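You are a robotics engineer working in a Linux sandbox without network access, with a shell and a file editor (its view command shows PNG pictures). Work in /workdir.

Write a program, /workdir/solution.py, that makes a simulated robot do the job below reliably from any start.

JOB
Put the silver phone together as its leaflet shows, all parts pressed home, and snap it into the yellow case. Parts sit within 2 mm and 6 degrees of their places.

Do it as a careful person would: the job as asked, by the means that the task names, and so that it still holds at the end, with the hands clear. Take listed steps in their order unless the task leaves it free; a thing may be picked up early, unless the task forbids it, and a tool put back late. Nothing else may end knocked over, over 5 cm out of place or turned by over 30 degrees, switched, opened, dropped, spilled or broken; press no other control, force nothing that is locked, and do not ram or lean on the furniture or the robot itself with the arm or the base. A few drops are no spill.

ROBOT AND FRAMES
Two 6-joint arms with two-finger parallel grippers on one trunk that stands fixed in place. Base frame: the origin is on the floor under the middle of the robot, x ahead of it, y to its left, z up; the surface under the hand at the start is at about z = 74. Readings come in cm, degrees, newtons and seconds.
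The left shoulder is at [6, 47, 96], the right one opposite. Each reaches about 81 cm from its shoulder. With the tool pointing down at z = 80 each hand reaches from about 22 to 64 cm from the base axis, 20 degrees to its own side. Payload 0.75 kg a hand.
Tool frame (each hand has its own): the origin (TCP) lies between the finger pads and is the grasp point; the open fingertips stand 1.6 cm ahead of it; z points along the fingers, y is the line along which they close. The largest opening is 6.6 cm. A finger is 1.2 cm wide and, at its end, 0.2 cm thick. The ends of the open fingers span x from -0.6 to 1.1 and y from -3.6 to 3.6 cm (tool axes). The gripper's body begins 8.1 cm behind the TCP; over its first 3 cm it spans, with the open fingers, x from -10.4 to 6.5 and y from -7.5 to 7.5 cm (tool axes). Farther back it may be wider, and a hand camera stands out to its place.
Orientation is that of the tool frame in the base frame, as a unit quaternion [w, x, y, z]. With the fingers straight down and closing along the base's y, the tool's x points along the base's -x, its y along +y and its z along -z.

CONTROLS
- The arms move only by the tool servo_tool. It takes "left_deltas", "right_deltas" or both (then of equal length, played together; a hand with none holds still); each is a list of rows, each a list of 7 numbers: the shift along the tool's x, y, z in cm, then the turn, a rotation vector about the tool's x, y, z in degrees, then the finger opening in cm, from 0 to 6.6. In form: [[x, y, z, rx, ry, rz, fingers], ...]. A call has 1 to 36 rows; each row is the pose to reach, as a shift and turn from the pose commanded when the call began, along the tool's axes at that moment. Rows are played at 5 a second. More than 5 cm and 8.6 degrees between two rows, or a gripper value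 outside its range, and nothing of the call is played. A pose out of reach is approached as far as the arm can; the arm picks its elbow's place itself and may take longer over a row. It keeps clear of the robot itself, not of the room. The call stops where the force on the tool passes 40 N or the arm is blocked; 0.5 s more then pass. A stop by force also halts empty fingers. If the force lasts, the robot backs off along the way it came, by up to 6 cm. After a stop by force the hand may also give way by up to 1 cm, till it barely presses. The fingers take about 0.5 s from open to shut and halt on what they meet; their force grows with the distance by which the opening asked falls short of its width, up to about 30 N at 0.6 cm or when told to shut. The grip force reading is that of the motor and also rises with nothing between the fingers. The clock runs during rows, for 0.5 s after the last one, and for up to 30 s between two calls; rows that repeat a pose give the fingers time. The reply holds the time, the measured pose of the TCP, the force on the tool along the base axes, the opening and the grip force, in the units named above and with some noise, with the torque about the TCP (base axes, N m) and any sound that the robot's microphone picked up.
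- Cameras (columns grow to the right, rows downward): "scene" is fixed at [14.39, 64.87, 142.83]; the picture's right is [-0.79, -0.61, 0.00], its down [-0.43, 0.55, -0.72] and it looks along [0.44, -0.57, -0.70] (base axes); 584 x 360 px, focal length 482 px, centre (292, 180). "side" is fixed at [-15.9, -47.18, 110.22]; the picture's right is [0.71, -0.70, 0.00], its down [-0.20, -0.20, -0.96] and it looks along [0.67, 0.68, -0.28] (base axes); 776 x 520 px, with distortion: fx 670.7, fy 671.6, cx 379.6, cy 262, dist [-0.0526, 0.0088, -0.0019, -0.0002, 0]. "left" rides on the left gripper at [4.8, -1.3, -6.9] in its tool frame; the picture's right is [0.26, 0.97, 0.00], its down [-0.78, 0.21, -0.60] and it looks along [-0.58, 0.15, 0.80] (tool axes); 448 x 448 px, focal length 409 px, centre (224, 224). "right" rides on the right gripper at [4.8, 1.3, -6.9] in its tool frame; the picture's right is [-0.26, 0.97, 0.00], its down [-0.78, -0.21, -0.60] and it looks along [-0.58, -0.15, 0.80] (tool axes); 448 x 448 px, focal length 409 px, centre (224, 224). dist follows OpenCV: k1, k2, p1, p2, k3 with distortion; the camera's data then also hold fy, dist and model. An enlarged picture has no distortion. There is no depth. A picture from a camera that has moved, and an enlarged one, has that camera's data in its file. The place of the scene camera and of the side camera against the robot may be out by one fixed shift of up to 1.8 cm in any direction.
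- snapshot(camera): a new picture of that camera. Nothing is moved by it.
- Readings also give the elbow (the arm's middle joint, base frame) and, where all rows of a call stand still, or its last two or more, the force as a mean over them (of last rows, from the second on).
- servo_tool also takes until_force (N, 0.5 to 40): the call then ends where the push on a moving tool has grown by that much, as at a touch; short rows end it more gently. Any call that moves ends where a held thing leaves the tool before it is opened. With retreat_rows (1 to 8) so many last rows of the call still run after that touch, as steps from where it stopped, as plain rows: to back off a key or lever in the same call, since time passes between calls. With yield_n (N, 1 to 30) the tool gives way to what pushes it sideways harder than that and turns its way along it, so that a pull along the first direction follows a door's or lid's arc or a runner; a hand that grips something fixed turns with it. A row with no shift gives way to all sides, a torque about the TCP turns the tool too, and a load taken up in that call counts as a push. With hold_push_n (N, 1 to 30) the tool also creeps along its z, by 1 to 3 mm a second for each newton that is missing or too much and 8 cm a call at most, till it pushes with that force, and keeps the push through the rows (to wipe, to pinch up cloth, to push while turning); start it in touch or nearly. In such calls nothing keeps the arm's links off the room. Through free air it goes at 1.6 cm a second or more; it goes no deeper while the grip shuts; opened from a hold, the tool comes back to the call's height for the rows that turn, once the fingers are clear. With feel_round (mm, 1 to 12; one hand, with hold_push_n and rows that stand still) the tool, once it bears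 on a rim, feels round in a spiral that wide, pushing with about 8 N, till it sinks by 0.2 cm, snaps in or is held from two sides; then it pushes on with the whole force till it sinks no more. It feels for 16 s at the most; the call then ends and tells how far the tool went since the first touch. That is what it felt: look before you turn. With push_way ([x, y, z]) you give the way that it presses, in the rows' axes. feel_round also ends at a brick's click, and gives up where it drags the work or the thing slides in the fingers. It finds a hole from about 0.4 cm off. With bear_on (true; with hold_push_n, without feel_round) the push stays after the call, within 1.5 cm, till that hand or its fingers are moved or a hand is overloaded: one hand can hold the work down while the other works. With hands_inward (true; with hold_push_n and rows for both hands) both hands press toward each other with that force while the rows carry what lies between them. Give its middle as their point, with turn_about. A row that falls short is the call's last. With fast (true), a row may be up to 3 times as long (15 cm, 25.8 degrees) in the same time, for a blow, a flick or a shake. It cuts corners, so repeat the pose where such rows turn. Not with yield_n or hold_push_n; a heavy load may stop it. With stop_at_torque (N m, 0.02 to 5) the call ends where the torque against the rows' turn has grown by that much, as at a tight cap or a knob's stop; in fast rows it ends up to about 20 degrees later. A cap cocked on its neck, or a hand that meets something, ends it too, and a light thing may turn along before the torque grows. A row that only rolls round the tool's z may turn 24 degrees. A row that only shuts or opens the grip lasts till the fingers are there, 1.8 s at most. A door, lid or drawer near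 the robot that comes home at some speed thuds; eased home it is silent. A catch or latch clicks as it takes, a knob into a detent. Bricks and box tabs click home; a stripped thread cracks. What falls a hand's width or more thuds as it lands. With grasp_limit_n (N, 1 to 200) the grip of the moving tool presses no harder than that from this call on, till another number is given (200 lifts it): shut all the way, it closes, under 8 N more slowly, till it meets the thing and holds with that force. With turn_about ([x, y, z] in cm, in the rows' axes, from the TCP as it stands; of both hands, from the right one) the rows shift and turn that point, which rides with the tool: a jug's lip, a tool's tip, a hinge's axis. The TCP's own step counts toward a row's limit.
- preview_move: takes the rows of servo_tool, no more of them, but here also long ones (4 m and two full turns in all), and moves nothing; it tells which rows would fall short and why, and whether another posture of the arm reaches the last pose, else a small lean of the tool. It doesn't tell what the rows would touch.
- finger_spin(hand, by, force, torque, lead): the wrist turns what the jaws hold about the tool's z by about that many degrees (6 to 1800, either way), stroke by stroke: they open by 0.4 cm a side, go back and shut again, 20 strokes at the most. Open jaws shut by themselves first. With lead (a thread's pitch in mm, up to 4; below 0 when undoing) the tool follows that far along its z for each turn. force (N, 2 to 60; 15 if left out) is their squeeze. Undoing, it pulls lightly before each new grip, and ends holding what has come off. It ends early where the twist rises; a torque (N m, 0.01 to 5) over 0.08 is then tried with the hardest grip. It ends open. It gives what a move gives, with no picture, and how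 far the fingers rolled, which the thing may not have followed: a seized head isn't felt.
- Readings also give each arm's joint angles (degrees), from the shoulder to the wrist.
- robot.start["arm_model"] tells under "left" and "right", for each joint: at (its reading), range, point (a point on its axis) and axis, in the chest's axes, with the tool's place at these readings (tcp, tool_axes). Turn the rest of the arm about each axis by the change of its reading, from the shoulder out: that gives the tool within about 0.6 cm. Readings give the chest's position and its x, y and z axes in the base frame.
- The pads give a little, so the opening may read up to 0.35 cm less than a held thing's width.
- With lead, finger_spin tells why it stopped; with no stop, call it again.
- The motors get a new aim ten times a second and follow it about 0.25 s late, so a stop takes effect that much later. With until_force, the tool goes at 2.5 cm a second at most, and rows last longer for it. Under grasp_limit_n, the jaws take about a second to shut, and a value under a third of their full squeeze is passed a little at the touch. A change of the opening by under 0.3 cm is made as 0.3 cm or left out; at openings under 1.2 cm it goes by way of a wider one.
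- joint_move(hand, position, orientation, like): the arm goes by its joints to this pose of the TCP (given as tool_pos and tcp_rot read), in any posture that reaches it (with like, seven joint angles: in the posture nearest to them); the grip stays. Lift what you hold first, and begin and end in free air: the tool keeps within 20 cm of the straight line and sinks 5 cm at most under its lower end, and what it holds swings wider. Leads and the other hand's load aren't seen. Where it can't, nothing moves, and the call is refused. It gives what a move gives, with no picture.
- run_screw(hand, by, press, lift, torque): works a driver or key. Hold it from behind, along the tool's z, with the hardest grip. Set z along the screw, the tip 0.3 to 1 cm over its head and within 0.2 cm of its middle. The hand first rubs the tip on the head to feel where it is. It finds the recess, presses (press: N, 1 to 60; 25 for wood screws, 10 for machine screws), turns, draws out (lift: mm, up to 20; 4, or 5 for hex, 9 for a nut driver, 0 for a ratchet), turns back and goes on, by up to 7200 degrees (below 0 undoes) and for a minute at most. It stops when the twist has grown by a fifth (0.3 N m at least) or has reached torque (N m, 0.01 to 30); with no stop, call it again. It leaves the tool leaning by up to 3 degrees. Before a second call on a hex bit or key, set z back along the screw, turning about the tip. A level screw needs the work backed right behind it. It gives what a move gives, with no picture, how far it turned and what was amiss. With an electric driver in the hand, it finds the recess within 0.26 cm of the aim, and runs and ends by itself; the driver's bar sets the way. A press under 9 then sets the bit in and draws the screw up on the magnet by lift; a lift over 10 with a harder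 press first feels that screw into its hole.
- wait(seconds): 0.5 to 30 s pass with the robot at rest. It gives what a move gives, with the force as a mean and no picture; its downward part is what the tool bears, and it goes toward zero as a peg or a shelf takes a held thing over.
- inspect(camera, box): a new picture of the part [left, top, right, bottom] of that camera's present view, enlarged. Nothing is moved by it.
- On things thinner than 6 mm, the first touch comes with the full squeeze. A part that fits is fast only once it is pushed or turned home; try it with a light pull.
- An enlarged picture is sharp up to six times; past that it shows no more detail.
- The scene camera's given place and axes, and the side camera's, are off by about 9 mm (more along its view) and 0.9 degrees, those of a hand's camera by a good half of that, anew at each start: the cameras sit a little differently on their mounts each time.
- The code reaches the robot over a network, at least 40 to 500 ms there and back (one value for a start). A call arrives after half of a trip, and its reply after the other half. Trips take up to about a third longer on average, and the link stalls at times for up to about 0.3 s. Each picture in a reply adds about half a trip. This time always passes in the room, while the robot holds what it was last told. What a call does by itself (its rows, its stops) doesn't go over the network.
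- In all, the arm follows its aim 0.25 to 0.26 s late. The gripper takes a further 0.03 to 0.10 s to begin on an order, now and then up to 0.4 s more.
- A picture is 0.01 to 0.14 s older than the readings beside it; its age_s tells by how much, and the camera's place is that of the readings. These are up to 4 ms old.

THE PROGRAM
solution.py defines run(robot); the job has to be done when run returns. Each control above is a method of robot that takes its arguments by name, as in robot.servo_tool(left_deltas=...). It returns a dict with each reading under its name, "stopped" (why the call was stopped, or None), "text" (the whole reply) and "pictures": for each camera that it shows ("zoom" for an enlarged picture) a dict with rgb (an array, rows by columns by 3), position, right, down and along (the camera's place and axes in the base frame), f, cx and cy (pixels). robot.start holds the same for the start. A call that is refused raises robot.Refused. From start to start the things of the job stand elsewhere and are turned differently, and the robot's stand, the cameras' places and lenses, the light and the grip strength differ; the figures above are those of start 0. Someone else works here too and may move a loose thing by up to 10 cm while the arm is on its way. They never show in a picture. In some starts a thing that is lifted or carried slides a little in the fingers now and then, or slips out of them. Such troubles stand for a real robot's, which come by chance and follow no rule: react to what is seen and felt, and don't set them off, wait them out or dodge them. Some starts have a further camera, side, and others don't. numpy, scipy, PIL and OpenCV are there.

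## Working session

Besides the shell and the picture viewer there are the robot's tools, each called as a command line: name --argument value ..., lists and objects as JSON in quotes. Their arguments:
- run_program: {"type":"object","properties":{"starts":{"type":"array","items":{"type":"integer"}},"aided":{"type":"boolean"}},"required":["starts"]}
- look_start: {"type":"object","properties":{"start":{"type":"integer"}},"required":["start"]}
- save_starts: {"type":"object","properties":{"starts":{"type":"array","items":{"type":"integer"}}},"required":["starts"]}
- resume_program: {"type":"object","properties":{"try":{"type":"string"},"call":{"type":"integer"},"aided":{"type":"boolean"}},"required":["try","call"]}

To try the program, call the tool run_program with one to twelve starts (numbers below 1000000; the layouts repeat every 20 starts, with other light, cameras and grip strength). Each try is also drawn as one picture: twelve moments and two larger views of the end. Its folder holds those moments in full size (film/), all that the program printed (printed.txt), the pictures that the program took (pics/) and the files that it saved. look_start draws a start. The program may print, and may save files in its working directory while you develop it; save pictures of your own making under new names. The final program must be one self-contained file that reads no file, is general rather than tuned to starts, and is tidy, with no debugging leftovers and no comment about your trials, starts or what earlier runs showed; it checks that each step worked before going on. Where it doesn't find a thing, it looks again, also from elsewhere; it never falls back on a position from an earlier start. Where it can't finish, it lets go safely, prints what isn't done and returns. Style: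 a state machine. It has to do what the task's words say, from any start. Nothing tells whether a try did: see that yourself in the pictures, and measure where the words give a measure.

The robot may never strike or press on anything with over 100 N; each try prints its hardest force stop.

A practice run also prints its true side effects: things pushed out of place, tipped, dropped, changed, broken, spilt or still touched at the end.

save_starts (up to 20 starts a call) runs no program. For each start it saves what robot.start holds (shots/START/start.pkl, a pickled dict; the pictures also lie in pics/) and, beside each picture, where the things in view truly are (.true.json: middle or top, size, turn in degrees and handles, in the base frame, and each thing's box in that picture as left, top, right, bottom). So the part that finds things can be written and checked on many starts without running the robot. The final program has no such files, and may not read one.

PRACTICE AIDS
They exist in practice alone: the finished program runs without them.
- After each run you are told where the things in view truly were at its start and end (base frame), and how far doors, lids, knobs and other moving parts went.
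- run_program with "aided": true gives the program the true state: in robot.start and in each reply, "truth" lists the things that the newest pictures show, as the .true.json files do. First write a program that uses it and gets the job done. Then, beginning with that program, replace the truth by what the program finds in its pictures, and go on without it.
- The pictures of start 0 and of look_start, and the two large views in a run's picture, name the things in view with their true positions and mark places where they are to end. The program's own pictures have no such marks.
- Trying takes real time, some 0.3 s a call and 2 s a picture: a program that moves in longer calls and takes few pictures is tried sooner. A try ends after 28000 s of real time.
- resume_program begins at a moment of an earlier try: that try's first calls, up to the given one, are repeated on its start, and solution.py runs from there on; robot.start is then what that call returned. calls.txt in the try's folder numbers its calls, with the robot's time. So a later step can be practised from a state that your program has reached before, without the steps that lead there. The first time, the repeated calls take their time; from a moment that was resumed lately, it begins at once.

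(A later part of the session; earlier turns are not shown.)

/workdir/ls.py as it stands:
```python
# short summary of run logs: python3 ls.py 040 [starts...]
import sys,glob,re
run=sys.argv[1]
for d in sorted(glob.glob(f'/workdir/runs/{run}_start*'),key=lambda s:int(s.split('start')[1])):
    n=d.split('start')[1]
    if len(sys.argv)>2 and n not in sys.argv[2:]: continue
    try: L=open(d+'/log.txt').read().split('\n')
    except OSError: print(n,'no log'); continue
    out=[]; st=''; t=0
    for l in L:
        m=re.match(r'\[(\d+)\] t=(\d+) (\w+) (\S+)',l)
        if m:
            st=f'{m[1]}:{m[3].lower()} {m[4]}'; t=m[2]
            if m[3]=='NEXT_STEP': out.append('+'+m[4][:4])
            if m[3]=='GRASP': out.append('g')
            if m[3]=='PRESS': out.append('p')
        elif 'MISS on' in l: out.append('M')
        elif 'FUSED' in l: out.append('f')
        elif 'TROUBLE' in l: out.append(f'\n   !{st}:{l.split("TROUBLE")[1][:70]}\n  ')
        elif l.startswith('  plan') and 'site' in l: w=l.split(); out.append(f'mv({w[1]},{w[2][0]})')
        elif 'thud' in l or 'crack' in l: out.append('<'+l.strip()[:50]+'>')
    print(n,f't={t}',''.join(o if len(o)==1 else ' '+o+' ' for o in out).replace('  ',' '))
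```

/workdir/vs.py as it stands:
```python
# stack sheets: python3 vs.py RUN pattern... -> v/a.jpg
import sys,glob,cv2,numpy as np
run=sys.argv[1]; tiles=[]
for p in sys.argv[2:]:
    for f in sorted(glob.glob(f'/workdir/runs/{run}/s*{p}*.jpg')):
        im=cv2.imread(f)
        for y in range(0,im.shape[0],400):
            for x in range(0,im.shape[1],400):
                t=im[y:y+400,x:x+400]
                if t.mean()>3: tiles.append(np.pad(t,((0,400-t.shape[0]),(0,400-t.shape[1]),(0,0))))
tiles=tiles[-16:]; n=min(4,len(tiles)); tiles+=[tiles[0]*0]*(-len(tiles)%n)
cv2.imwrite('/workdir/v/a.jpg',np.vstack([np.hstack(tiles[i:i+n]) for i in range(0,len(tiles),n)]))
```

run_program --starts '[5,12,3,10]' --aided true

```text
start 5: the program ran to its end; ended at 666 s after 482 calls; force stops 0; side effects: none; picture: runs/048_start5/film.png
truly, at the start (base frame, cm): yellow phone case middle [56.6, -5.9, 74.4], turned -89.0 degrees; earpiece speaker middle [46.4, 24.8, 75.5], turned -7.0 degrees; square loudspeaker middle [48.2, -24.3, 75.5], turned -120.0 degrees; vibration motor middle [46.5, -29.5, 75.5], turned -28.0 degrees; silver phone frame middle [43.5, -5.2, 74.3], turned -110.0 degrees; green logic board middle [53.1, 13.4, 75.4], turned -97.0 degrees; steel shield lid middle [55.2, 18.7, 75.4], turned -83.0 degrees; camera module middle [55.4, 23.7, 75.5], turned -106.0 degrees; blue charging board middle [50.0, -19.1, 75.5], turned -100.0 degrees; slim red battery middle [36.1, 11.1, 74.2], turned -158.0 degrees; black touch screen middle [56.3, -26.9, 75.4], turned -111.0 degrees; square parts board middle [53.0, -25.8, 74.6], turned -108.0 degrees; square parts board middle [49.9, 18.9, 74.6], turned -97.0 degrees
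truly, at the end (base frame, cm): yellow phone case middle [56.6, -5.9, 74.4], turned -89.0 degrees; earpiece speaker middle [34.3, -11.0, 74.3], turned -90.0 degrees; square loudspeaker middle [48.2, -24.3, 75.5], turned -120.0 degrees; vibration motor middle [33.7, -21.4, 74.4], turned -91.0 degrees; silver phone frame middle [35.5, -16.2, 74.3], turned -91.0 degrees; green logic board middle [35.6, -13.3, 74.3], turned -91.0 degrees; steel shield lid middle [35.5, -13.3, 74.5], turned -96.0 degrees; camera module middle [36.9, -11.1, 74.3], turned -91.0 degrees; blue charging board middle [35.2, -21.4, 74.3], turned -92.0 degrees; slim red battery middle [36.1, 11.1, 74.2], turned -158.0 degrees; black touch screen middle [56.3, -26.9, 75.4], turned -111.0 degrees; square parts board middle [53.0, -25.8, 74.6], turned -108.0 degrees; green lead middle [40.9, 45.5, 74.2]; green plug middle [52.2, 42.1, 74.5], turned -90.0 degrees; square parts board middle [49.9, 18.9, 74.6], turned -97.0 degrees; green plug middle [52.2, 48.9, 74.5], turned -90.0 degrees
Pressed home: logic board
Pressed home: shield lid
Pressed home: earpiece
Pressed home: camera module
Pressed home: charging board
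Not yet in its seat: vibration motor
Not yet in its seat: vibration motor
Not yet in its seat: vibration motor
[409] grasp motor: Setback: the fingers missed the vibration motor
[437] choose motor: Setback: there is no way to move the vibration motor
Not yet in its seat: vibration motor
[482] grasp motor: Setback: the fingers missed the vibration motor
stopped by cfg
calls 482 pics 148 clock 666

start 12: the program ran to its end; ended at 924 s after 538 calls; force stops 0; side effects: none; picture: runs/048_start12/film.png
truly, at the start (base frame, cm): yellow phone case middle [44.7, 6.7, 74.4], turned -85.0 degrees; earpiece speaker middle [31.2, 35.9, 75.5], turned -21.0 degrees; square loudspeaker middle [32.3, -12.4, 75.5], turned -120.0 degrees; vibration motor middle [30.6, -17.6, 75.5], turned -28.0 degrees; silver phone frame middle [32.8, 7.4, 74.3], turned -91.0 degrees; green logic board middle [34.9, 23.3, 75.4], turned -111.0 degrees; steel shield lid middle [38.2, 27.9, 75.4], turned -97.0 degrees; camera module middle [39.6, 32.7, 75.5], turned -120.0 degrees; blue charging board middle [34.0, -7.1, 75.5], turned -100.0 degrees; slim red battery middle [24.4, 14.8, 74.2], turned -143.0 degrees; black touch screen middle [40.4, -15.0, 75.4], turned -111.0 degrees; square parts board middle [33.1, 29.3, 74.6], turned -111.0 degrees; square parts board middle [37.1, -13.9, 74.6], turned -108.0 degrees; smartphone leaflet middle [67.4, 17.1, 87.3], turned -74.0 degrees; green plug middle [42.2, 57.1, 74.5], turned -90.0 degrees; long parts board middle [49.3, -48.8, 74.6], turned -90.0 degrees
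truly, at the end (base frame, cm): yellow phone case middle [44.7, 6.7, 74.4], turned -85.0 degrees; earpiece speaker middle [25.3, 34.6, 75.3], turned -72.0 degrees; square loudspeaker middle [32.3, -12.4, 75.5], turned -120.0 degrees; vibration motor middle [30.6, -17.6, 75.5], turned -28.0 degrees; silver phone frame middle [28.0, 30.0, 75.7], turned -73.0 degrees; green logic board middle [27.2, 32.8, 75.3], turned -72.0 degrees; steel shield lid middle [27.1, 32.8, 75.6], turned -72.0 degrees; camera module middle [39.6, 32.7, 75.5], turned -120.0 degrees; blue charging board middle [34.0, -7.1, 75.5], turned -100.0 degrees; slim red battery middle [24.4, 14.8, 74.2], turned -143.0 degrees; black touch screen middle [40.4, -15.0, 75.4], turned -111.0 degrees; square parts board middle [33.1, 29.3, 74.6], turned -111.0 degrees; green lead middle [30.9, 60.5, 74.2]; green plug middle [42.2, 57.1, 74.5], turned -90.0 degrees; blue silicone pad middle [37.0, -48.8, 75.4], turned -88.0 degrees; green plug middle [42.2, 63.9, 74.5], turned -90.0 degrees
Pressed home: logic board
[114] grasp shield: Setback: stopped in row 4 (left hand): the held thing left the tool; the commanded pose is now the measured one
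Pressed home: shield lid
Not yet in its seat: earpiece
Not yet in its seat: earpiece
Not yet in its seat: earpiece
[291] lower earpiece: Setback: the phone isn't where it was
Not yet in its seat: earpiece
Not yet in its seat: earpiece
Not yet in its seat: earpiece
[538] grasp earpiece: Setback: the fingers missed the earpiece
stopped by cfg
calls 538 pics 180 clock 924

start 3: the program ran to its end; ended at 631 s after 418 calls; force stops 0; side effects: none; picture: runs/048_start3/film.png
truly, at the start (base frame, cm): yellow phone case middle [51.4, -5.6, 74.4], turned -43.0 degrees; earpiece speaker middle [33.5, 21.8, 75.5], turned 16.0 degrees; square loudspeaker middle [40.1, -29.4, 75.5], turned -98.0 degrees; vibration motor middle [40.5, -34.9, 75.5], turned -6.0 degrees; silver phone frame middle [37.8, -6.8, 74.3], turned -90.0 degrees; green logic board middle [44.1, 13.9, 75.4], turned -74.0 degrees; steel shield lid middle [44.0, 19.6, 75.4], turned -60.0 degrees; camera module middle [42.2, 24.3, 75.5], turned -83.0 degrees; blue charging board middle [39.7, -23.9, 75.5], turned -78.0 degrees; slim red battery middle [40.9, 8.8, 74.6], turned 12.0 degrees; black touch screen middle [48.6, -28.8, 75.4], turned -89.0 degrees; square parts board middle [39.1, 17.7, 74.6], turned -74.0 degrees; square parts board middle [45.1, -29.0, 74.6], turned -86.0 degrees; smartphone leaflet middle [73.3, -6.6, 87.3], turned -98.0 degrees; blue silicone pad middle [42.0, -63.8, 75.4], turned -88.0 degrees; green plug middle [47.2, 42.1, 74.5], turned -90.0 degrees
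truly, at the end (base frame, cm): yellow phone case middle [51.4, -5.6, 74.4], turned -43.0 degrees; earpiece speaker middle [25.7, 4.3, 74.4], turned -83.0 degrees; square loudspeaker middle [40.1, -29.4, 75.5], turned -98.0 degrees; vibration motor middle [40.5, -34.9, 75.5], turned -6.0 degrees; silver phone frame middle [27.5, -0.7, 74.3], turned -84.0 degrees; green logic board middle [27.2, 2.2, 74.3], turned -84.0 degrees; steel shield lid middle [27.1, 2.2, 74.5], turned -82.0 degrees; camera module middle [42.0, 24.4, 75.5], turned -82.0 degrees; blue charging board middle [39.7, -23.9, 75.5], turned -78.0 degrees; slim red battery middle [40.8, 8.8, 74.6], turned 12.0 degrees; black touch screen middle [48.6, -28.8, 75.4], turned -89.0 degrees; square parts board middle [39.0, 17.8, 74.6], turned -73.0 degrees; green lead middle [35.9, 45.5, 74.2]; green plug middle [47.2, 42.1, 74.5], turned -90.0 degrees; square parts board middle [45.1, -29.0, 74.6], turned -86.0 degrees; green plug middle [47.2, 48.9, 74.5], turned -90.0 degrees
[65] grasp logic: Setback: the phone isn't where it was
[84] lower logic: Setback: stopped in row 5 (right hand): the held thing left the tool; the commanded pose is now the measured one
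Pressed home: logic board
Pressed home: shield lid
Not yet in its seat: earpiece
Not yet in its seat: earpiece
Not yet in its seat: earpiece
[325] grasp earpiece: Setback: stopped in row 4 (right hand): the held thing left the tool; the commanded pose is now the measured one
Not yet in its seat: earpiece
[373] grasp earpiece: Setback: stopped in row 4 (right hand): the held thing left the tool; the commanded pose is now the measured one
Not yet in its seat: earpiece
[418] lower earpiece: Setback: stopped in row 4 (right hand): the held thing left the tool; the commanded pose is now the measured one
stopped by cfg
calls 418 pics 114 clock 630

start 10: the program ran to its end; ended at 1051 s after 755 calls; force stops 0; side effects: none; picture: runs/048_start10/film.png
truly, at the start (base frame, cm): yellow phone case middle [46.7, -8.4, 74.4], turned -98.0 degrees; earpiece speaker middle [30.8, 19.6, 75.5], turned 17.0 degrees; square loudspeaker middle [35.0, -31.5, 75.5], turned -78.0 degrees; vibration motor middle [37.3, -36.5, 75.5], turned 14.0 degrees; silver phone frame middle [29.1, -7.2, 74.3], turned -106.0 degrees; green logic board middle [41.4, 11.8, 75.4], turned -73.0 degrees; steel shield lid middle [41.2, 17.4, 75.4], turned -59.0 degrees; camera module middle [39.6, 22.2, 75.5], turned -79.0 degrees; blue charging board middle [32.8, -26.5, 75.5], turned -58.0 degrees; slim red battery middle [35.8, 20.2, 74.7], turned 13.0 degrees; black touch screen middle [42.8, -28.0, 75.4], turned -69.0 degrees; square parts board middle [39.6, -29.5, 74.6], turned -66.0 degrees; square parts board middle [36.4, 15.5, 74.6], turned -73.0 degrees; blue silicone pad middle [37.0, -63.8, 75.4], turned -88.0 degrees; open red phone middle [45.2, -63.8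, 75.6], turned -93.0 degrees; long parts board middle [49.3, -63.8, 74.6], turned -90.0 degrees
truly, at the end (base frame, cm): yellow phone case middle [46.7, -8.4, 74.4], turned -98.0 degrees; earpiece speaker middle [28.6, 0.6, 74.3], turned -92.0 degrees; square loudspeaker middle [30.9, -9.9, 74.3], turned -92.0 degrees; vibration motor middle [27.6, -9.7, 74.3], turned -91.0 degrees; silver phone frame middle [29.6, -4.6, 74.3], turned -92.0 degrees; green logic board middle [29.7, -1.7, 74.3], turned -92.0 degrees; steel shield lid middle [29.6, -1.7, 74.5], turned -92.0 degrees; camera module middle [31.1, 0.5, 74.3], turned -93.0 degrees; blue charging board middle [29.2, -9.8, 74.3], turned -92.0 degrees; slim red battery middle [35.7, 20.3, 74.7], turned 13.0 degrees; black touch screen middle [42.8, -28.0, 75.4], turned -69.0 degrees; square parts board middle [39.6, -29.5, 74.6], turned -66.0 degrees; square parts board middle [36.3, 15.5, 74.6], turned -73.0 degrees; green lead middle [30.9, 45.5, 74.2]; green plug middle [42.2, 42.1, 74.5], turned -90.0 degrees; green plug middle [42.2, 48.9, 74.5], turned -90.0 degrees
[65] grasp logic: Setback: the phone isn't where it was
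Pressed home: logic board
Pressed home: shield lid
Not yet in its seat: earpiece
Not yet in its seat: earpiece
Not yet in its seat: earpiece
[293] lower earpiece: Setback: the phone isn't where it was
[422] lower earpiece: Setback: the phone is nowhere to be seen
Pressed home: earpiece
Pressed home: camera module
Pressed home: charging board
Not yet in its seat: vibration motor
Pressed home: vibration motor
Pressed home: loudspeaker
stopped by cfg
calls 755 pics 277 clock 1051
```

```bash
cd /workdir; python3 ls.py 048; for s in 5 12 3 10; do echo "== $s"; grep -h "MISS\|FUSED\|^  plan [emsc]\(arp\|oto\|pea\|ame\)" runs/048_start$s/log.txt | sed 's/true \[.*\] z/z/; s/  */ /g' | cut -c1-190 | head -16; done
```

```text
3 t=628  mv(frame,r) g 
  !62:grasp logic: the phone isn't where it was
  mv(frame,r) g 
  !83:lower logic: stopped in row 5 (right hand): the held thing left the tool; the comm
  mv(frame,r) ggp +logi gp +shie gMpfgpfgpfg 
  !307:grasp earpiece: stopped in row 4 (right hand): the held thing left the tool; the comm
  pfg 
  !345:grasp earpiece: stopped in row 4 (right hand): the held thing left the tool; the comm
  pfg 
  !417:lower earpiece: stopped in row 4 (right hand): the held thing left the tool; the comm
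  
5 t=634  mv(frame,r) ggp +logi gp +shie gMpf +earp gMp +came gp +char gMpfgpfgpfg 
  !395:grasp motor: the fingers missed the vibration motor
  mv(frame,r) g 
  !437:choose motor: there is no way to move the vibration motor
  fg 
  !459:grasp motor: the fingers missed the vibration motor
  
10 t=1051  mv(frame,r) g 
  !63:grasp logic: the phone isn't where it was
  mv(frame,l) ggp +logi gp +shie gMpfgpfgpfg 
  !291:lower earpiece: the phone isn't where it was
  
  !293:lower earpiece: the phone is nowhere to be seen
  <[476] heard: thud> pf +earp gggMp +came mv(frame,l) ggp +char gMpfgpf +moto gMpf +spea 
12 t=898 gp +logi g 
  !102:grasp shield: stopped in row 4 (left hand): the held thing left the tool; the comma
  gp +shie gMpfgpfgpfg 
  !289:lower earpiece: the phone isn't where it was
  <[416] heard: thud, thud> pfgpfgpfg 
  !524:grasp earpiece: the fingers missed the earpiece
  
== 5
 plan earpiece left turn 0 at [-0. -0. 0.05] lean 0 room 1.4 bite 0.29 cost 0.77 seat cpu 0.0
 MISS on purpose earpiece [0.1 0.1 0. ]
 FUSED [-0.01 -0.02 -0.02 0.08 -0.56 0.82] [-0.03 -0.02 -0.01 -0.25 0.39 0.94] => [-0.02 -0.02 0.01 -0.02 -0.06 0.83] z[74.1, 74.5] yaw -89.0 tilt 0
 plan camera left turn 0 at [-0. -0. 0.11] lean 0 room 1.4 bite 0.29 cost 1.30 seat cpu 0.0
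 MISS on purpose camera [-0.19 0. 0. ]
 plan motor right turn 180 at [ 0. -0. 0.07] lean 0 room 1.4 bite 0.29 cost 0.54 seat cpu 0.0
 MISS on purpose motor [0.1 0.1 0. ]
 FUSED [ 0.01 0.08 0.11 8.35 1.12 -3.36] [ 0.03 0.09 0.08 10.86 -0.06 -4.4 ] => [ 0.01 0.09 0.12 10.16 0.68 -3.99] z[74.1, 74.7] yaw -94.0 tilt 12
 plan motor right turn 0 at [-0.3 -0. 0.31] lean 0 room 0.3 bite 0.04 cost 16.98 seat cpu 0.1
 FUSED [ 0.01 0.02 0.06 1.02 0.79 -4.76] [ 0.01 0.09 0.12 10.77 1.15 -1.5 ] => [ 0. 0.08 0.09 8.81 1.34 -2.2 ] z[74.1, 74.7] yaw -92.0 tilt 11
 plan motor right turn 180 at [-0.3 -0. 0.32] lean 0 room 0.3 bite 0.04 cost 17.28 seat cpu 0.1
 FUSED [-0.02 0.08 0.04 8.1 0.91 0.32] [ 0.04 0.08 0. 9.56 -0.88 -0.16] => [0. 0.08 0.08 8.63 0.21 0.05] z[74.1, 74.7] yaw -91.0 tilt 10
 plan motor right turn 0 at [ 0.3 -0. 0.32] lean 0 room 0.3 bite 0.03 cost 17.85 seat cpu 0.1
 FUSED [ -0.07 0.1 -0.09 -3.78 15.92 -179.15] [ 0.06 0.07 -0.05 -2.31 -13.39 179.39] => [ 0.01 0.06 0.09 -0.23 12.69 -179.3 ] z[74.1, 74.7] yaw -91.0 tilt 10
 plan motor right turn 0 at [ 0. -0. 0.3] lean 0 room 0.3 bite 0.05 cost 15.97 seat cpu 0.1
== 12
 plan earpiece left turn 0 at [-0. -0. 0.05] lean 0 room 1.4 bite 0.29 cost 0.78 seat cpu 0.0
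 MISS on purpose earpiece [-0.11 0.11 0. ]
 FUSED [ 0.01 0.17 0.1 4.72 -1.69 1.33] [-0.02 0.18 0.12 7.87 0.71 2.17] => [-0.01 0.18 0.13 7.28 -0.6 2.3 ] z[74.1, 74.7] yaw -87.0 tilt 7
 plan earpiece left turn 90 at [-0. -0.3 0.36] lean -12 room 0.3 bite 0.04 cost 17.60 seat cpu 0.1
 FUSED [-0.02 0.18 0.12 7.7 1.95 0.4 ] [ 0. 0.18 0.14 7.35 -1.91 0.45] => [ 0. 0.17 0.12 7.3 -0.92 0.32] z[74.1, 74.7] yaw -89.0 tilt 7
 plan earpiece left turn -90 at [0. 0.3 0.17] lean -12 room 0.3 bite 0.24 cost 4.72 seat cpu 0.1
 FUSED [ 0.02 0.16 0.1 6.34 -1.91 -0.9 ] [-0.01 0.18 0.14 8.57 2.55 -1.21] => [ 0. 0.17 0.13 6.84 0.52 -0.88] z[74.1, 74.7] yaw -90.0 tilt 7
 plan earpiece left turn 90 at [0. 0.3 0.16] lean 12 room 0.3 bite 0.24 cost 4.58 seat cpu 0.1
 FUSED [-0. 0.03 0.11 0.51 -3.16 -0.23] [ 0.01 0.01 0.15 0.17 -4.36 -0.16] => [ 0. 0.01 0.14 0.25 -3.58 -0.18] z[75.4, 75.9] yaw -72.0 tilt 5
 plan earpiece left turn -90 at [0. 0.3 0.3] lean -12 room 0.3 bite 0.11 cost 12.58 seat cpu 0.0
 FUSED [ 0.02 0.01 0.11 -0.74 -5.04 -0.18] [ 0.01 0.03 0.13 0.54 -3.44 -0.28] => [ 0.01 0.02 0.12 -0.34 -3.83 -0.15] z[75.5, 75.9] yaw -71.0 tilt 5
 plan earpiece left turn -90 at [-0. -0.3 0.32] lean -12 room 0.3 bite 0.09 cost 14.51 seat cpu 0.0
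 FUSED [ 0.02 0.01 0.1 -0.72 -5.4 -0.1 ] [ 0.01 0.02 0.13 0.54 -3.46 -0.29] => [ 0.01 0.02 0.12 -0.33 -3.87 -0.1 ] z[75.4, 75.9] yaw -72.0 tilt 5
 plan earpiece left turn -90 at [-0. -0. 0.32] lean -12 room 0.3 bite 0.08 cost 14.89 seat cpu 0.0
== 3
 plan earpiece left turn 180 at [ 0.3 -0. 0.05] lean 0 room 1.4 bite 0.29 cost 0.62 seat cpu 0.0
 MISS on purpose earpiece [-0.09 -0.09 0. ]
 FUSED [-0.06 0.01 0.1 3.2 5.79 2.54] [-0.07 0.01 0.12 3.26 6.33 2.83] => [-0.07 0.01 0.12 2.9 6.37 2.64] z[74.1, 74.7] yaw -79.0 tilt 7
 plan earpiece right turn 0 at [-0.3 -0. 0.35] lean 12 room 0.3 bite 0.05 cost 16.77 seat cpu 0.1
 FUSED [-0.06 0.01 0.1 2.78 5.64 2. ] [-0.07 0.02 0.11 2.75 6.4 2.18] => [-0.07 0.01 0.11 2.6 6.43 2.08] z[74.1, 74.7] yaw -81.0 tilt 7
 plan earpiece right turn 180 at [-0.3 0. 0.35] lean -12 room 0.3 bite 0.06 cost 16.31 seat cpu 0.1
 FUSED [-0.06 0.01 0.11 2.18 6.3 1.74] [-0.07 -0.02 0.16 1.53 7.29 1.77] => [-0.07 0. 0.12 2.04 7. 1.79] z[74.1, 74.7] yaw -83.0 tilt 7
 plan earpiece right turn 0 at [-0.3 -0. 0.32] lean 12 room 0.3 bite 0.08 cost 16.39 seat cpu 0.1
 plan earpiece right turn 0 at [-0.3 -0. 0.32] lean 12 room 0.3 bite 0.08 cost 16.39 seat cpu 0.5
 FUSED [-0.03 0.02 0.08 2.04 3.19 1.26] [-0.06 0. 0.13 0.23 7.93 1.46] => [-0.05 0.01 0.11 1.37 6.51 1.26] z[74.1, 74.7] yaw -84.0 tilt 7
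 plan earpiece right turn 180 at [-0.3 0. 0.32] lean -12 room 0.3 bite 0.08 cost 16.16 seat cpu 0.1
 plan earpiece right turn 180 at [-0.3 0. 0.32] lean -12 room 0.3 bite 0.08 cost 16.16 seat cpu 0.5
 FUSED [-0.04 -0. 0.12 1.12 4.49 0.88] [-0.04 0.01 0.14 0.09 7.73 1.09] => [-0.05 0.01 0.1 1.13 6.34 0.88] z[74.1, 74.7] yaw -85.0 tilt 7
 plan earpiece right turn 0 at [-0. -0. 0.25] lean 0 room 0.3 bite 0.09 cost 13.40 seat cpu 0.1
== 10
 plan earpiece left turn 180 at [-0. -0. 0.05] lean 0 room 1.4 bite 0.29 cost 0.52 seat cpu 0.0
 MISS on purpose earpiece [0. 0.16 0. ]
 FUSED [-0.02 0.14 0.08 6.17 0.93 0.13] [ 0.02 0.16 0.15 8.51 -2.87 -0.3 ] => [ 0.01 0.16 0.13 7.57 -0.51 -0.39] z[74.1, 74.7] yaw -85.0 tilt 7
 plan earpiece left turn -90 at [0. 0.3 0.15] lean -12 room 0.3 bite 0.26 cost 4.33 seat cpu 0.1
 FUSED [-0.02 0.14 0.09 6.56 0.91 0.04] [ 0.01 0.16 0.16 8.39 -2.64 -0.2 ] => [ 0. 0.16 0.13 7.55 -0.42 -0.3 ] z[74.1, 74.7] yaw -85.0 tilt 7
 plan earpiece left turn 90 at [0. 0.3 0.14] lean 12 room 0.3 bite 0.26 cost 4.33 seat cpu 0.1
 FUSED [-0.01 0.15 0.13 7.46 1.51 0.44] [ 0.01 0.16 0.12 7.16 -1.11 0.38] => [ 0. 0.15 0.12 7.34 -0.34 0.4 ] z[74.1, 74.7] yaw -85.0 tilt 7
 plan earpiece left turn -90 at [0. 0.3 0.16] lean -12 room 0.3 bite 0.24 cost 6.69 seat cpu 0.1
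 FUSED [ 0. 0.04 0.03 -0.15 -1.24 -0.08] [-0.01 0.03 0.04 -0.53 2.06 0.02] => [-0.01 0.02 0. -0.54 1.11 -0.07] z[74.1, 74.5] yaw 74.0 tilt 0
 plan camera left turn -90 at [0. 0.3 0.18] lean -12 room 0.7 bite 0.28 cost 4.07 seat cpu 0.1
 plan camera left turn 0 at [ 0.3 -0. 0.12] lean 0 room 0.7 bite 0.28 cost 2.51 seat cpu 0.1
 plan camera left turn 0 at [-0. -0. 0.11] lean 0 room 1.4 bite 0.29 cost 1.98 seat cpu 0.1
 MISS on purpose camera [0. 0.18 0. ]
 plan motor right turn 0 at [ 0.3 -0. 0.07] lean 0 room 1.4 bite 0.29 cost 1.23 seat cpu 0.0
 MISS on purpose motor [-0. -0.17 0. ]
 FUSED [ 0.04 -0.03 -0.06 -2.01 -0.77 1.06] [-0.08 -0.04 -0.06 -2.69 1.54 1. ] => [-0.02 -0.02 0.08 -3.38 0.39 1.03] z[74.2, 74.6] yaw -89.0 tilt 2
```

```bash
cd /workdir && sed -n '/MISS on purpose earp/,/^\[29[3-9]\]/p' runs/048_start10/log.txt | sed 's/  */ /g' | cut -c1-175 | grep -v "see earp\|CHOOSE\|FUSED" | head -64; python3 vs.py 048_start10 _grasp_earp 0291
```

```text
 MISS on purpose earpiece [0. 0.16 0. ]
 [189] ease 6 calls [ 0.17 -0.02 -0.16 0.11] -> [ 0.01 0.01 -0.04 -0.06] 0.036461777385511596
[191] t=268 CHECK earpiece
 [193] see frame s0.98 v0.32 (29.93,-2.36,73.99) yaw -84.6 tilt 0.1 moved [ 0.02 -0.01 -0.01 -0.04 0.18 -0.03] true [29.9, -2.6] z[74.0, 74.6] yaw -85.0 tilt 0
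 LIE earpiece [-0.02 0.14 0.18 1.88 -0.14 0.35] true tilt 3
[193] t=269 PRESS earpiece
 [196] ease 0 calls [-0.04 -0.01 -0.19 -0.01] -> [-0.04 -0.01 -0.19 -0.01] -0.1863275244071474
 [198] bear 14.0 [ 0.06 -0.03 0.11] low 0.04 [ 3.2 -6.5 19.7]
[199] t=279 CHECK earpiece
 [201] see frame s0.98 v0.32 (29.92,-2.35,73.98) yaw -84.6 tilt 0.1 moved [-0. -0.01 -0.02 -0.01 0.15 -0.01] true [29.9, -2.6] z[74.0, 74.6] yaw -85.0 tilt 0
 [204] see frame s0.87 v0.60 (29.91,-2.30,73.97) yaw -84.5 tilt 0.4 moved [-0.06 -0.01 -0.03 0.35 0.03 0.04] true [29.9, -2.6] z[74.0, 74.6] yaw -85.0 tilt 0
 LIE earpiece [ 0.01 0.16 0.13 7.57 -0.51 -0.39] true tilt 7
 plan earpiece left turn -90 at [0. 0.3 0.15] lean -12 room 0.3 bite 0.26 cost 4.33 seat cpu 0.1
[204] t=288 GRASP earpiece
 [207] see frame s0.89 v0.45 (29.94,-2.32,74.02) yaw -84.6 tilt 0.2 moved [ 0.01 0.04 0.02 0.19 0. -0.08] true [29.9, -2.6] z[74.0, 74.6] yaw -85.0 tilt 0
 [209] see frame s0.83 v0.34 (29.97,-2.31,74.00) yaw -84.6 tilt 0.3 moved [-0.01 0.04 -0. 0.22 -0.04 -0.02] true [29.9, -2.6] z[74.0, 74.6] yaw -85.0 tilt 0
 [210] ease 0 calls [ 0.04 -0.02 -0.06 0.09] -> [ 0.04 -0.02 -0.06 0.09] -0.06475506696919808
 [211] ease 1 calls [ 0.04 -0.02 -0.57 0.09] -> [-0.03 0.02 -0.04 -0.04] -0.043262555027283156
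 [212] follow frame s0.83 v0.32 [-0.06 -0.04 -0.01 -0.11 -0.05 -0.14]
 [214] ease 1 calls [-0.2 0.07 -0. -0.27] -> [-0.01 -0.01 -0. 0.08] -0.0011809777059852422
[216] t=305 CHECK earpiece
 [221] see frame s0.98 v0.33 (29.83,-2.05,73.98) yaw -84.5 tilt 0.1 moved [-0.27 -0.1 -0.02 0.01 0.09 0.07] true [29.7, -2.3] z[74.0, 74.6] yaw -85.0 tilt 0
 LIE earpiece [-0. 0.15 0.13 7.28 0.55 -0.37] true tilt 7
[221] t=317 PRESS earpiece
 [224] ease 0 calls [-0.05 0.03 -0.22 -0.12] -> [-0.05 0.03 -0.22 -0.12] -0.22113611891543883
 [226] bear 15.0 [ 0.01 -0.03 0.09] low 0.05 [ 4. -6.4 22.2]
[227] t=327 CHECK earpiece
 [229] see frame s0.97 v0.33 (29.81,-2.07,73.98) yaw -84.5 tilt 0.1 moved [-0.06 -0.05 -0.02 -0.07 0.07 0.02] true [29.7, -2.3] z[74.0, 74.6] yaw -85.0 tilt 0
 [232] see frame s0.86 v0.61 (29.77,-2.01,73.98) yaw -84.5 tilt 0.4 moved [-0.07 -0.05 -0.02 0.3 -0. 0. ] true [29.7, -2.3] z[74.0, 74.6] yaw -85.0 tilt 0
 LIE earpiece [ 0. 0.16 0.13 7.55 -0.42 -0.3 ] true tilt 7
 plan earpiece left turn 90 at [0. 0.3 0.14] lean 12 room 0.3 bite 0.26 cost 4.33 seat cpu 0.1
[232] t=335 GRASP earpiece
 [234] see frame s0.96 v0.41 (29.75,-2.06,74.02) yaw -84.6 tilt 0.1 moved [ 0.03 -0.03 0.01 0. -0.05 -0.09] true [29.7, -2.3] z[74.0, 74.6] yaw -85.0 tilt 0
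 [236] see frame s0.91 v0.34 (29.78,-2.07,73.98) yaw -84.5 tilt 0.1 moved [ 0.02 0.02 -0.02 -0.11 0.09 0.03] true [29.7, -2.3] z[74.0, 74.6] yaw -85.0 tilt 0
 [240] ease 3 calls [ 0.07 -0.01 -0.44 -0.2 ] -> [-0.01 -0.01 -0.09 0.13] -0.051557197404477506
 [243] ease 3 calls [-0.01 -0.01 -0.6 0.13] -> [-0.03 -0. 0.01 -0.24] 0.010782266547181507
 [244] follow frame s0.98 v0.27 [-0.03 -0.01 0.01 -0.08 -0.04 -0.01]
 [250] ease 5 calls [-0.2 0.06 -0.02 -0.18] -> [ 0.02 -0.02 -0.02 0.07] -0.016443295485004228
[252] t=363 CHECK earpiece
 [254] see frame s0.90 v0.43 (29.51,-1.88,73.99) yaw -84.8 tilt 0.2 moved [-0.2 -0.24 -0.01 -0.09 -0.16 -0.33] true [29.5, -2.1] z[74.0, 74.6] yaw -85.0 tilt 0
 LIE earpiece [-0.01 0.14 0.15 7.68 1.59 0.42] true tilt 7
[254] t=365 PRESS earpiece
 [257] ease 0 calls [-0.07 -0.04 -0.07 -0.08] -> [-0.07 -0.04 -0.07 -0.08] -0.07342586590458211
 [259] bear 16.0 [0.05 0.01 0.18] low 0.12 [ 1.9 -3.9 26.7]
[260] t=375 CHECK earpiece
 [262] see frame s0.88 v0.41 (29.51,-1.88,74.02) yaw -84.8 tilt 0.2 moved [-0.06 -0.08 0.02 -0.11 -0.2 -0.07] true [29.5, -2.1] z[74.0, 74.6] yaw -85.0 tilt 0
 [265] see frame s0.87 v0.45 (29.51,-1.82,73.99) yaw -84.8 tilt 0.3 moved [-0.07 -0.02 -0.01 0.14 0.19 -0.01] true [29.5, -2.1] z[74.0, 74.6] yaw -85.0 tilt 0
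 LIE earpiece [ 0. 0.15 0.12 7.34 -0.34 0.4 ] true tilt 7
 plan earpiece left turn -90 at [0. 0.3 0.16] lean -12 room 0.3 bite 0.24 cost 6.69 seat cpu 0.1
[265] t=382 GRASP earpiece
 [267] see frame s0.90 v0.45 (29.55,-1.84,74.02) yaw -84.9 tilt 0.3 moved [-0. 0.04 0.02 0.2 -0. -0.08] true [29.5, -2.1] z[74.0, 74.6] yaw -85.0 tilt 0
 [269] see frame s0.83 v0.35 (29.54,-1.83,74.00) yaw -84.9 tilt 0.3 moved [-0.01 0. -0. 0.19 -0.02 0. ] true [29.5, -2.1] z[74.0, 74.6] yaw -85.0 tilt 0
 [281] ease 11 calls [ 0.06 0.04 -0.25 0.04] -> [-0.02 0.04 -0.06 0.03] 0.13509744801572765
 [285] ease 4 calls [-0.02 0.04 -0.55 0.03] -> [ 0.01 -0.03 -0.04 -0.09] -0.03206943228431669
 [286] follow frame s0.83 v0.32 [ 0.01 -0. -0. -0.05 -0.11 0.02]
 [291] held s0.92 v0.89 moved [ 0. -0.05 0.03 -0.54 0.36 0.05] opening 1.34 (27.83,3.42,77.55) yaw -84.4 tilt 6.9 true [27.8, 3.1] z[77.4, 78.1] yaw -85.0 tilt 7
[291] t=417 LOWER earpiece
 measure failed frame 0.16 0.43 true [31.3, -2.0] z[76.6, 78.2] yaw -86.0 tilt 7
 TROUBLE the phone isn't where it was
[293] t=419 BACK_OFF earpiece
```

View /workdir/v/a.jpg

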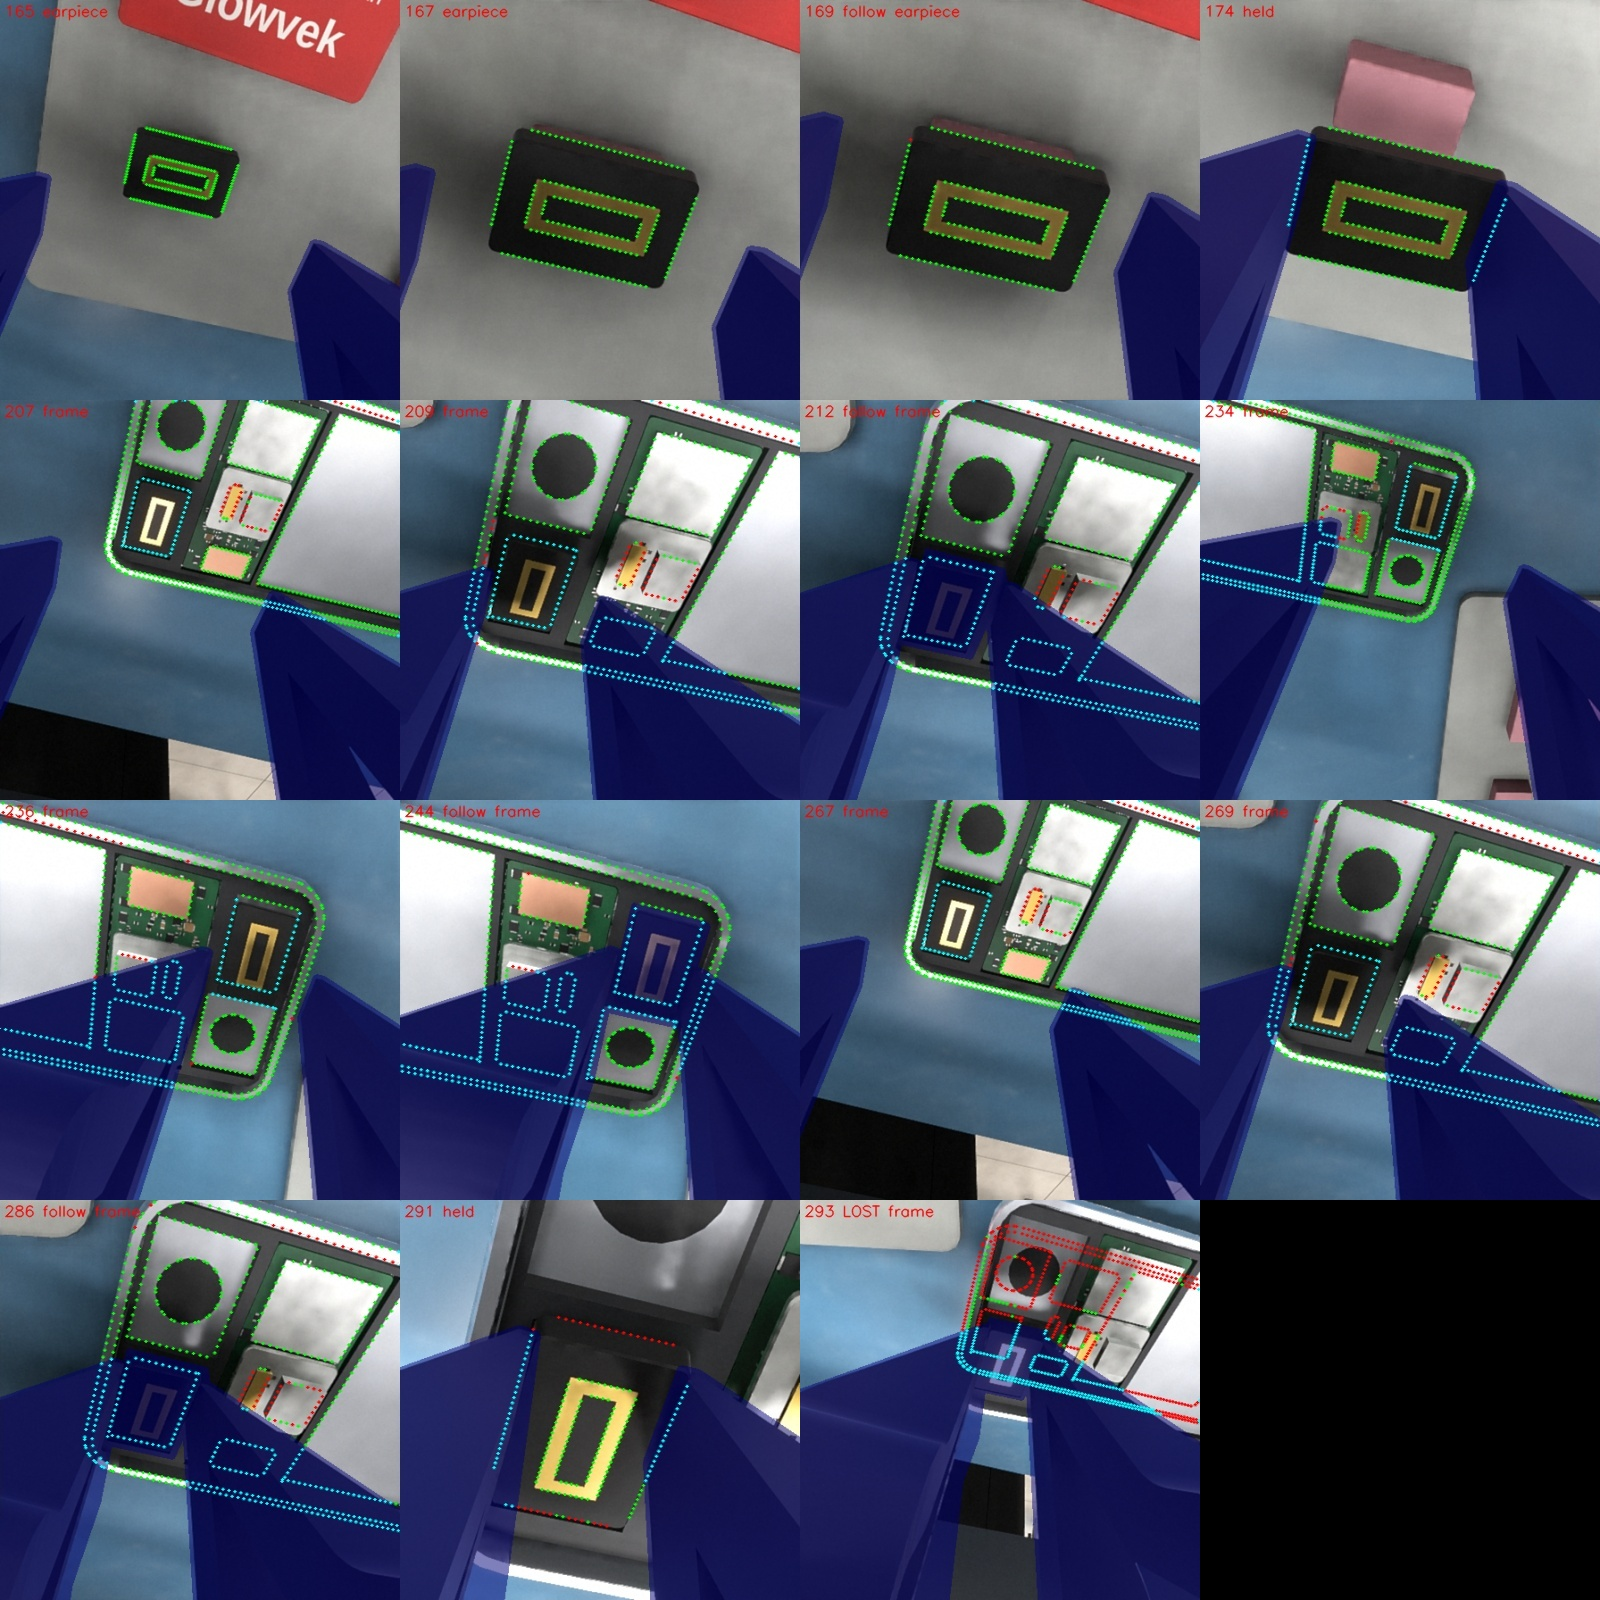

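```bash
cd /workdir && for s in 5 12 3 10; do echo "== $s"; awk '/LOWER/{f=1} /LIE/{ if(f){printf "\n%s", $0; f=0; g=1} else if(g){printf "  =>%s", $0; g=0} }' runs/048_start$s/log.txt | sed 's/  */ /g; s/LIE //g; s/true tilt /t/g'; echo; done; sed -n '/GRASP shield/,/NEXT_STEP shield/p' runs/048_start5/log.txt | sed 's/  */ /g' | cut -c1-170 | tail -16; grep -n "GRASP logic" -A4 runs/048_start3/log.txt | sed 's/  */ /g' | cut -c1-170 | head -14
```

```text
== 5

 logic [ 0.03 -0.03 0.11 -0.22 -0.34 0.09] t0 => logic [ 0.01 -0.03 -0.05 -0.23 0.3 0.08] t0
 shield [-0.01 -0.08 -0.02 -1.12 1.24 -5.07] t0 => shield [ 0.03 -0.09 -0.13 -1.12 1.28 -4.81] t0
 earpiece [ 0.12 0.02 0.19 0.81 -5.13 1.17] t5 => earpiece [-0.02 -0.02 0.01 -0.02 -0.06 0.83] t0
 camera [ 0.02 -0.03 0.08 -0.59 -0.29 -0.03] t0 => camera [ 0.02 -0. -0.04 -0.91 -0.67 -0.28] t0
 charger [ 0.04 0.03 0.08 -0.09 -1.52 -0.16] t0 => charger [ 0.08 -0.02 -0.03 -3.27 -9.52 -0.68] t0
 motor [ 0.01 0.1 0.12 8.96 0.63 -4.49] t14 => motor [ 0.01 0.09 0.12 10.16 0.68 -3.99] t12
 motor [ 0.01 0.06 0.09 -0.23 12.69 -179.3 ] t10
== 12

 logic [-0.01 -0.01 0.13 0.15 0.18 0.14] t0 => logic [-0.01 0.03 -0.05 0.79 -0.01 0.02] t0
 shield [-0.03 -0.02 0.18 -0.13 2.34 0.62] t0 => shield [ 0.01 -0.01 0.06 -0.75 -0.71 0.72] t0
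 earpiece [-0.02 0.17 0.15 4.75 0.32 1.27] t8 => earpiece [-0.01 0.18 0.13 7.28 -0.6 2.3 ] t7
 earpiece [ 0. 0.01 0.14 0.11 -3.16 -0.18] t5 => earpiece [ 0. 0.01 0.14 0.25 -3.58 -0.18] t5
== 3

 logic [ 0.01 -0.02 0.13 0.34 -0.26 -0.04] t0 => logic [-0.01 0.04 -0.08 1.05 0.33 0.02] t0
 shield [ 0. 0. 0.25 -0.59 0.18 1.87] t0 => shield [ 0.03 0.01 0.1 -0.68 0.53 1.65] t0
 earpiece [-0.07 -0.01 0.14 2.71 6.27 3.28] t7 => earpiece [-0.07 0.01 0.12 2.9 6.37 2.64] t7
== 10

 logic [ 0.02 -0.03 0.12 -0.24 -0.5 0.04] t0 => logic [ 0.01 -0.02 -0.02 -0.6 -0.38 0.08] t0
 shield [ 0.02 -0.11 0.01 -0.99 1.67 -0.22] t0 => shield [ 0.02 -0.05 -0.08 -0.95 1.8 -0.3 ] t0
 earpiece [-0.02 0.14 0.18 1.88 -0.14 0.35] t3 => earpiece [ 0.01 0.16 0.13 7.57 -0.51 -0.39] t7
 earpiece [-0.01 -0.02 0.17 -0.19 -2.08 -0.33] t0 => earpiece [-0.01 0.02 0. -0.54 1.11 -0.07] t0
 camera [-0.01 0.01 0.11 -0.08 -0.61 -0.9 ] t0 => camera [ 0.02 0.01 -0.05 1.53 1.18 0.21] t0
 charger [ 0.05 -0.02 0.08 -0.89 -1.67 0.1 ] t0 => charger [ 0.1 -0.02 -0.07 -2.41 -8.49 0.12] t0
 motor [-0.02 0.01 0.11 8.36 6.12 0.11] t11 => motor [-0.02 -0.02 0.08 -3.38 0.39 1.03] t2
 speaker [-0.02 -0.01 0.15 0.47 -0.48 -0.18] t0 => speaker [-0.01 -0.02 0.01 0.04 0.24 -0.81] t0
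 [161] held s0.87 v0.69 moved [-0. -0. 0. -0.17 0.45 -0.11] opening 1.85 (34.11,1.82,74.78) yaw -89.3 tilt 0.6 true [33.8, 1.8] z[74.9, 75.1] yaw -89.0 tilt 1
 [161] follow frame s0.97 v0.32 [-0. 0.02 0. 0.01 -0.17 0.03]
 [162] ease 1 calls [ 0.02 -0.09 -0.17 -0.04] -> [ 0.05 -0.01 -0.04 -0.14] -0.039668206412230234
[164] t=221 CHECK shield
 [167] see frame s0.89 v0.58 (34.24,-1.15,74.03) yaw -89.5 tilt 0.1 moved [-0.03 0. 0.02 0.07 -0.05 -0.02] true [33.9, -1.2] z[74.0, 74.6] yaw -90.0 tilt 0
 [167] see shield s0.73 v1.00 (34.03,1.75,74.39) yaw -94.5 tilt 1.6 moved [ 0. -0.1 -0.17 -0.96 1.4 -5.1 ] true [33.8, 1.8] z[74.5, 74.7] yaw -94.0 tilt 0
 LIE shield [-0.01 -0.08 -0.02 -1.12 1.24 -5.07] true tilt 0
[167] t=224 PRESS shield
 [173] ease 3 calls [ 0.01 -0.12 -0.01 -0.08] -> [ 0. 0.06 0.02 -0.19] 0.01549968466370899
 [174] heard: snap
 [175] bear 14.0 [0.04 0.02 0.15] low -0.04 [-0.5 -0.3 16.6]
[176] t=238 CHECK shield
 [178] see frame s0.88 v0.58 (34.22,-1.11,74.01) yaw -89.5 tilt 0.0 moved [-0.05 -0.02 0. 0.02 -0.03 -0.02] true [33.9, -1.1] z[74.0, 74.6] yaw -90.0 tilt 0
 [178] see shield s0.71 v1.00 (34.01,1.75,74.27) yaw -94.3 tilt 1.7 moved [ 0.03 -0.09 -0.16 -1.12 1.28 -4.81] true [33.8, 1.8] z[74.4, 74.5] yaw -94.0 tilt 0
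 LIE shield [ 0.03 -0.09 -0.13 -1.12 1.28 -4.81] true tilt 0
[178] t=240 NEXT_STEP shield
16:[62] t=83 GRASP logic
17- measure failed frame 0.1 0.53 true [33.0, -12.5] z[74.0, 74.6] yaw -92.0 tilt 0
18- TROUBLE the phone isn't where it was
19-[65] t=91 BACK_OFF logic
20-[65] t=91 CHOOSE logic
--
23:[69] t=97 GRASP logic
24- [72] see frame s0.97 v0.66 (34.20,-13.29,74.04) yaw -93.6 tilt 0.2 moved [-0.12 0.04 0.03 -0.15 0.19 0.03] true [33.0, -12.5] z[74.0, 74.6] yaw -92.0 tilt 0
25- [74] see frame s0.96 v0.69 (34.22,-13.26,74.05) yaw -93.6 tilt 0.1 moved [-0.06 0.02 0.03 -0.07 0.1 0.02] true [33.0, -12.5] z[74.0, 74.6] yaw -92.0 tilt 0
26- [74] ease 0 calls [ 0.07 0.11 -0.1 -0.11] -> [ 0.07 0.11 -0.1 -0.11] -0.0964341527340764
27- [75] ease 0 calls [ 0.05 -0.01 -0.03 0.01] -> [ 0.05 -0.01 -0.03 0.01] -0.02966386194029269
--
39:[90] t=127 GRASP logic
40- [93] see frame s0.97 v0.65 (32.83,-7.59,74.05) yaw -83.1 tilt 0.1 moved [-0.07 -0.03 0.03 -0.05 0.03 0.1 ] true [31.6, -6.9] z[74.0, 74.6] yaw -82.0 tilt 0
```

```bash
cd /workdir && sed -n '/CHOOSE shield/,/LOWER shield/p' runs/048_start12/log.txt | sed 's/  */ /g' | cut -c1-170 | head -24; sed -n '/^\[83\]/,/^\[90\]/p' runs/048_start3/log.txt | sed 's/  */ /g' | cut -c1-170
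```

```text
[102] t=157 CHOOSE shield
 plan shield left turn -90 at [-0. -0. -0.18] lean 0 room 1.4 bite 0.29 cost 0.85 seat cpu 0.1
[102] t=157 GRASP shield
 [105] see shield s0.83 v1.00 (36.76,27.63,75.22) yaw -97.3 tilt 0.4 moved [-0.07 -0.08 -0.08 -0.35 0.17 -0.33] true [38.2, 27.9] z[75.3, 75.4] yaw -97.0 tilt 0
 [107] see shield s0.80 v1.00 (36.81,27.64,75.33) yaw -97.2 tilt 0.1 moved [-0.02 0.03 0.04 0.1 -0.1 0.01] true [38.2, 27.9] z[75.3, 75.4] yaw -97.0 tilt 0
 [107] ease 0 calls [-0.04 0.05 -0.12 -0.33] -> [-0.04 0.05 -0.12 -0.33] -0.11754289754220792
 [110] ease 2 calls [-0.03 0.05 -0.18 -0.1 ] -> [ 0.09 -0.03 -0.03 -0.1 ] -0.03276356183353357
 [111] follow shield s0.75 v1.00 [-0. 0. 0.01 0.04 -0.1 0.05]
 [114] stopped: stopped in row 4 (left hand): the held thing left the tool; the commanded pose is now the measured one
 TROUBLE stopped in row 4 (left hand): the held thing left the tool; the commanded pose is now the measured one
[114] t=180 BACK_OFF shield
[117] t=184 CHOOSE shield
 [121] see shield s0.88 v1.00 (36.91,27.56,75.00) yaw -96.6 tilt 2.1 moved [-0.02 0.13 -1.7 0.16 2.46 0.52] true [38.1, 27.9] z[75.3, 75.4] yaw -97.0 tilt 0
 plan shield left turn 90 at [-0. -0. -0.18] lean 0 room 1.4 bite 0.29 cost 0.92 seat cpu 0.9
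[121] t=191 GRASP shield
 [123] see shield s0.78 v1.00 (36.72,27.56,75.27) yaw -97.7 tilt 0.1 moved [ 0. -0.09 -0.02 0.11 0.08 -0.61] true [38.1, 27.9] z[75.3, 75.4] yaw -97.0 tilt 0
 [125] see shield s0.79 v1.00 (36.72,27.58,75.25) yaw -97.3 tilt 0.2 moved [-0.02 -0.02 -0.05 -0.16 0.1 0.19] true [38.1, 27.9] z[75.3, 75.4] yaw -97.0 tilt 0
 [125] ease 0 calls [-0.16 0.07 -0.15 -0.56] -> [-0.16 0.07 -0.15 -0.56] -0.15214572151305106
 [126] ease 0 calls [-0.01 -0.05 -0.03 0.02] -> [-0.01 -0.05 -0.03 0.02] -0.03349618947825661
 [127] follow shield s0.82 v1.00 [-0.02 0.02 -0.01 -0.1 0.12 0.15]
 [132] held s0.85 v0.79 moved [ 0. -0.06 -0.02 0.23 0.24 0.11] opening 1.85 (36.54,27.75,77.51) yaw -96.7 tilt 0.9 true [37.9, 28.0] z[77.6, 77.7] yaw -97.0 tilt 1
[132] t=207 LOWER shield
[83] t=116 LOWER logic
 [84] stopped: stopped in row 5 (right hand): the held thing left the tool; the commanded pose is now the measured one
 TROUBLE stopped in row 5 (right hand): the held thing left the tool; the commanded pose is now the measured one
[84] t=119 BACK_OFF logic
[86] t=121 CHOOSE logic
 [90] see frame s0.98 v1.00 (32.85,-7.64,74.18) yaw -83.2 tilt 0.3 moved [ 5.16 -0.04 -3.45 0.07 0.58 -9.49] true [31.6, -6.9] z[74.0, 74.6] yaw -82.0 tilt 0
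 plan frame right turn 0 at [-0. 0. 0.2] lean 0 room 0.7 bite 0.43 cost 0.00 site (30.00,-1.00,74.00) yaw -83.2 tilt 0.0 cpu 1.8
[90] t=127 GRASP logic
```

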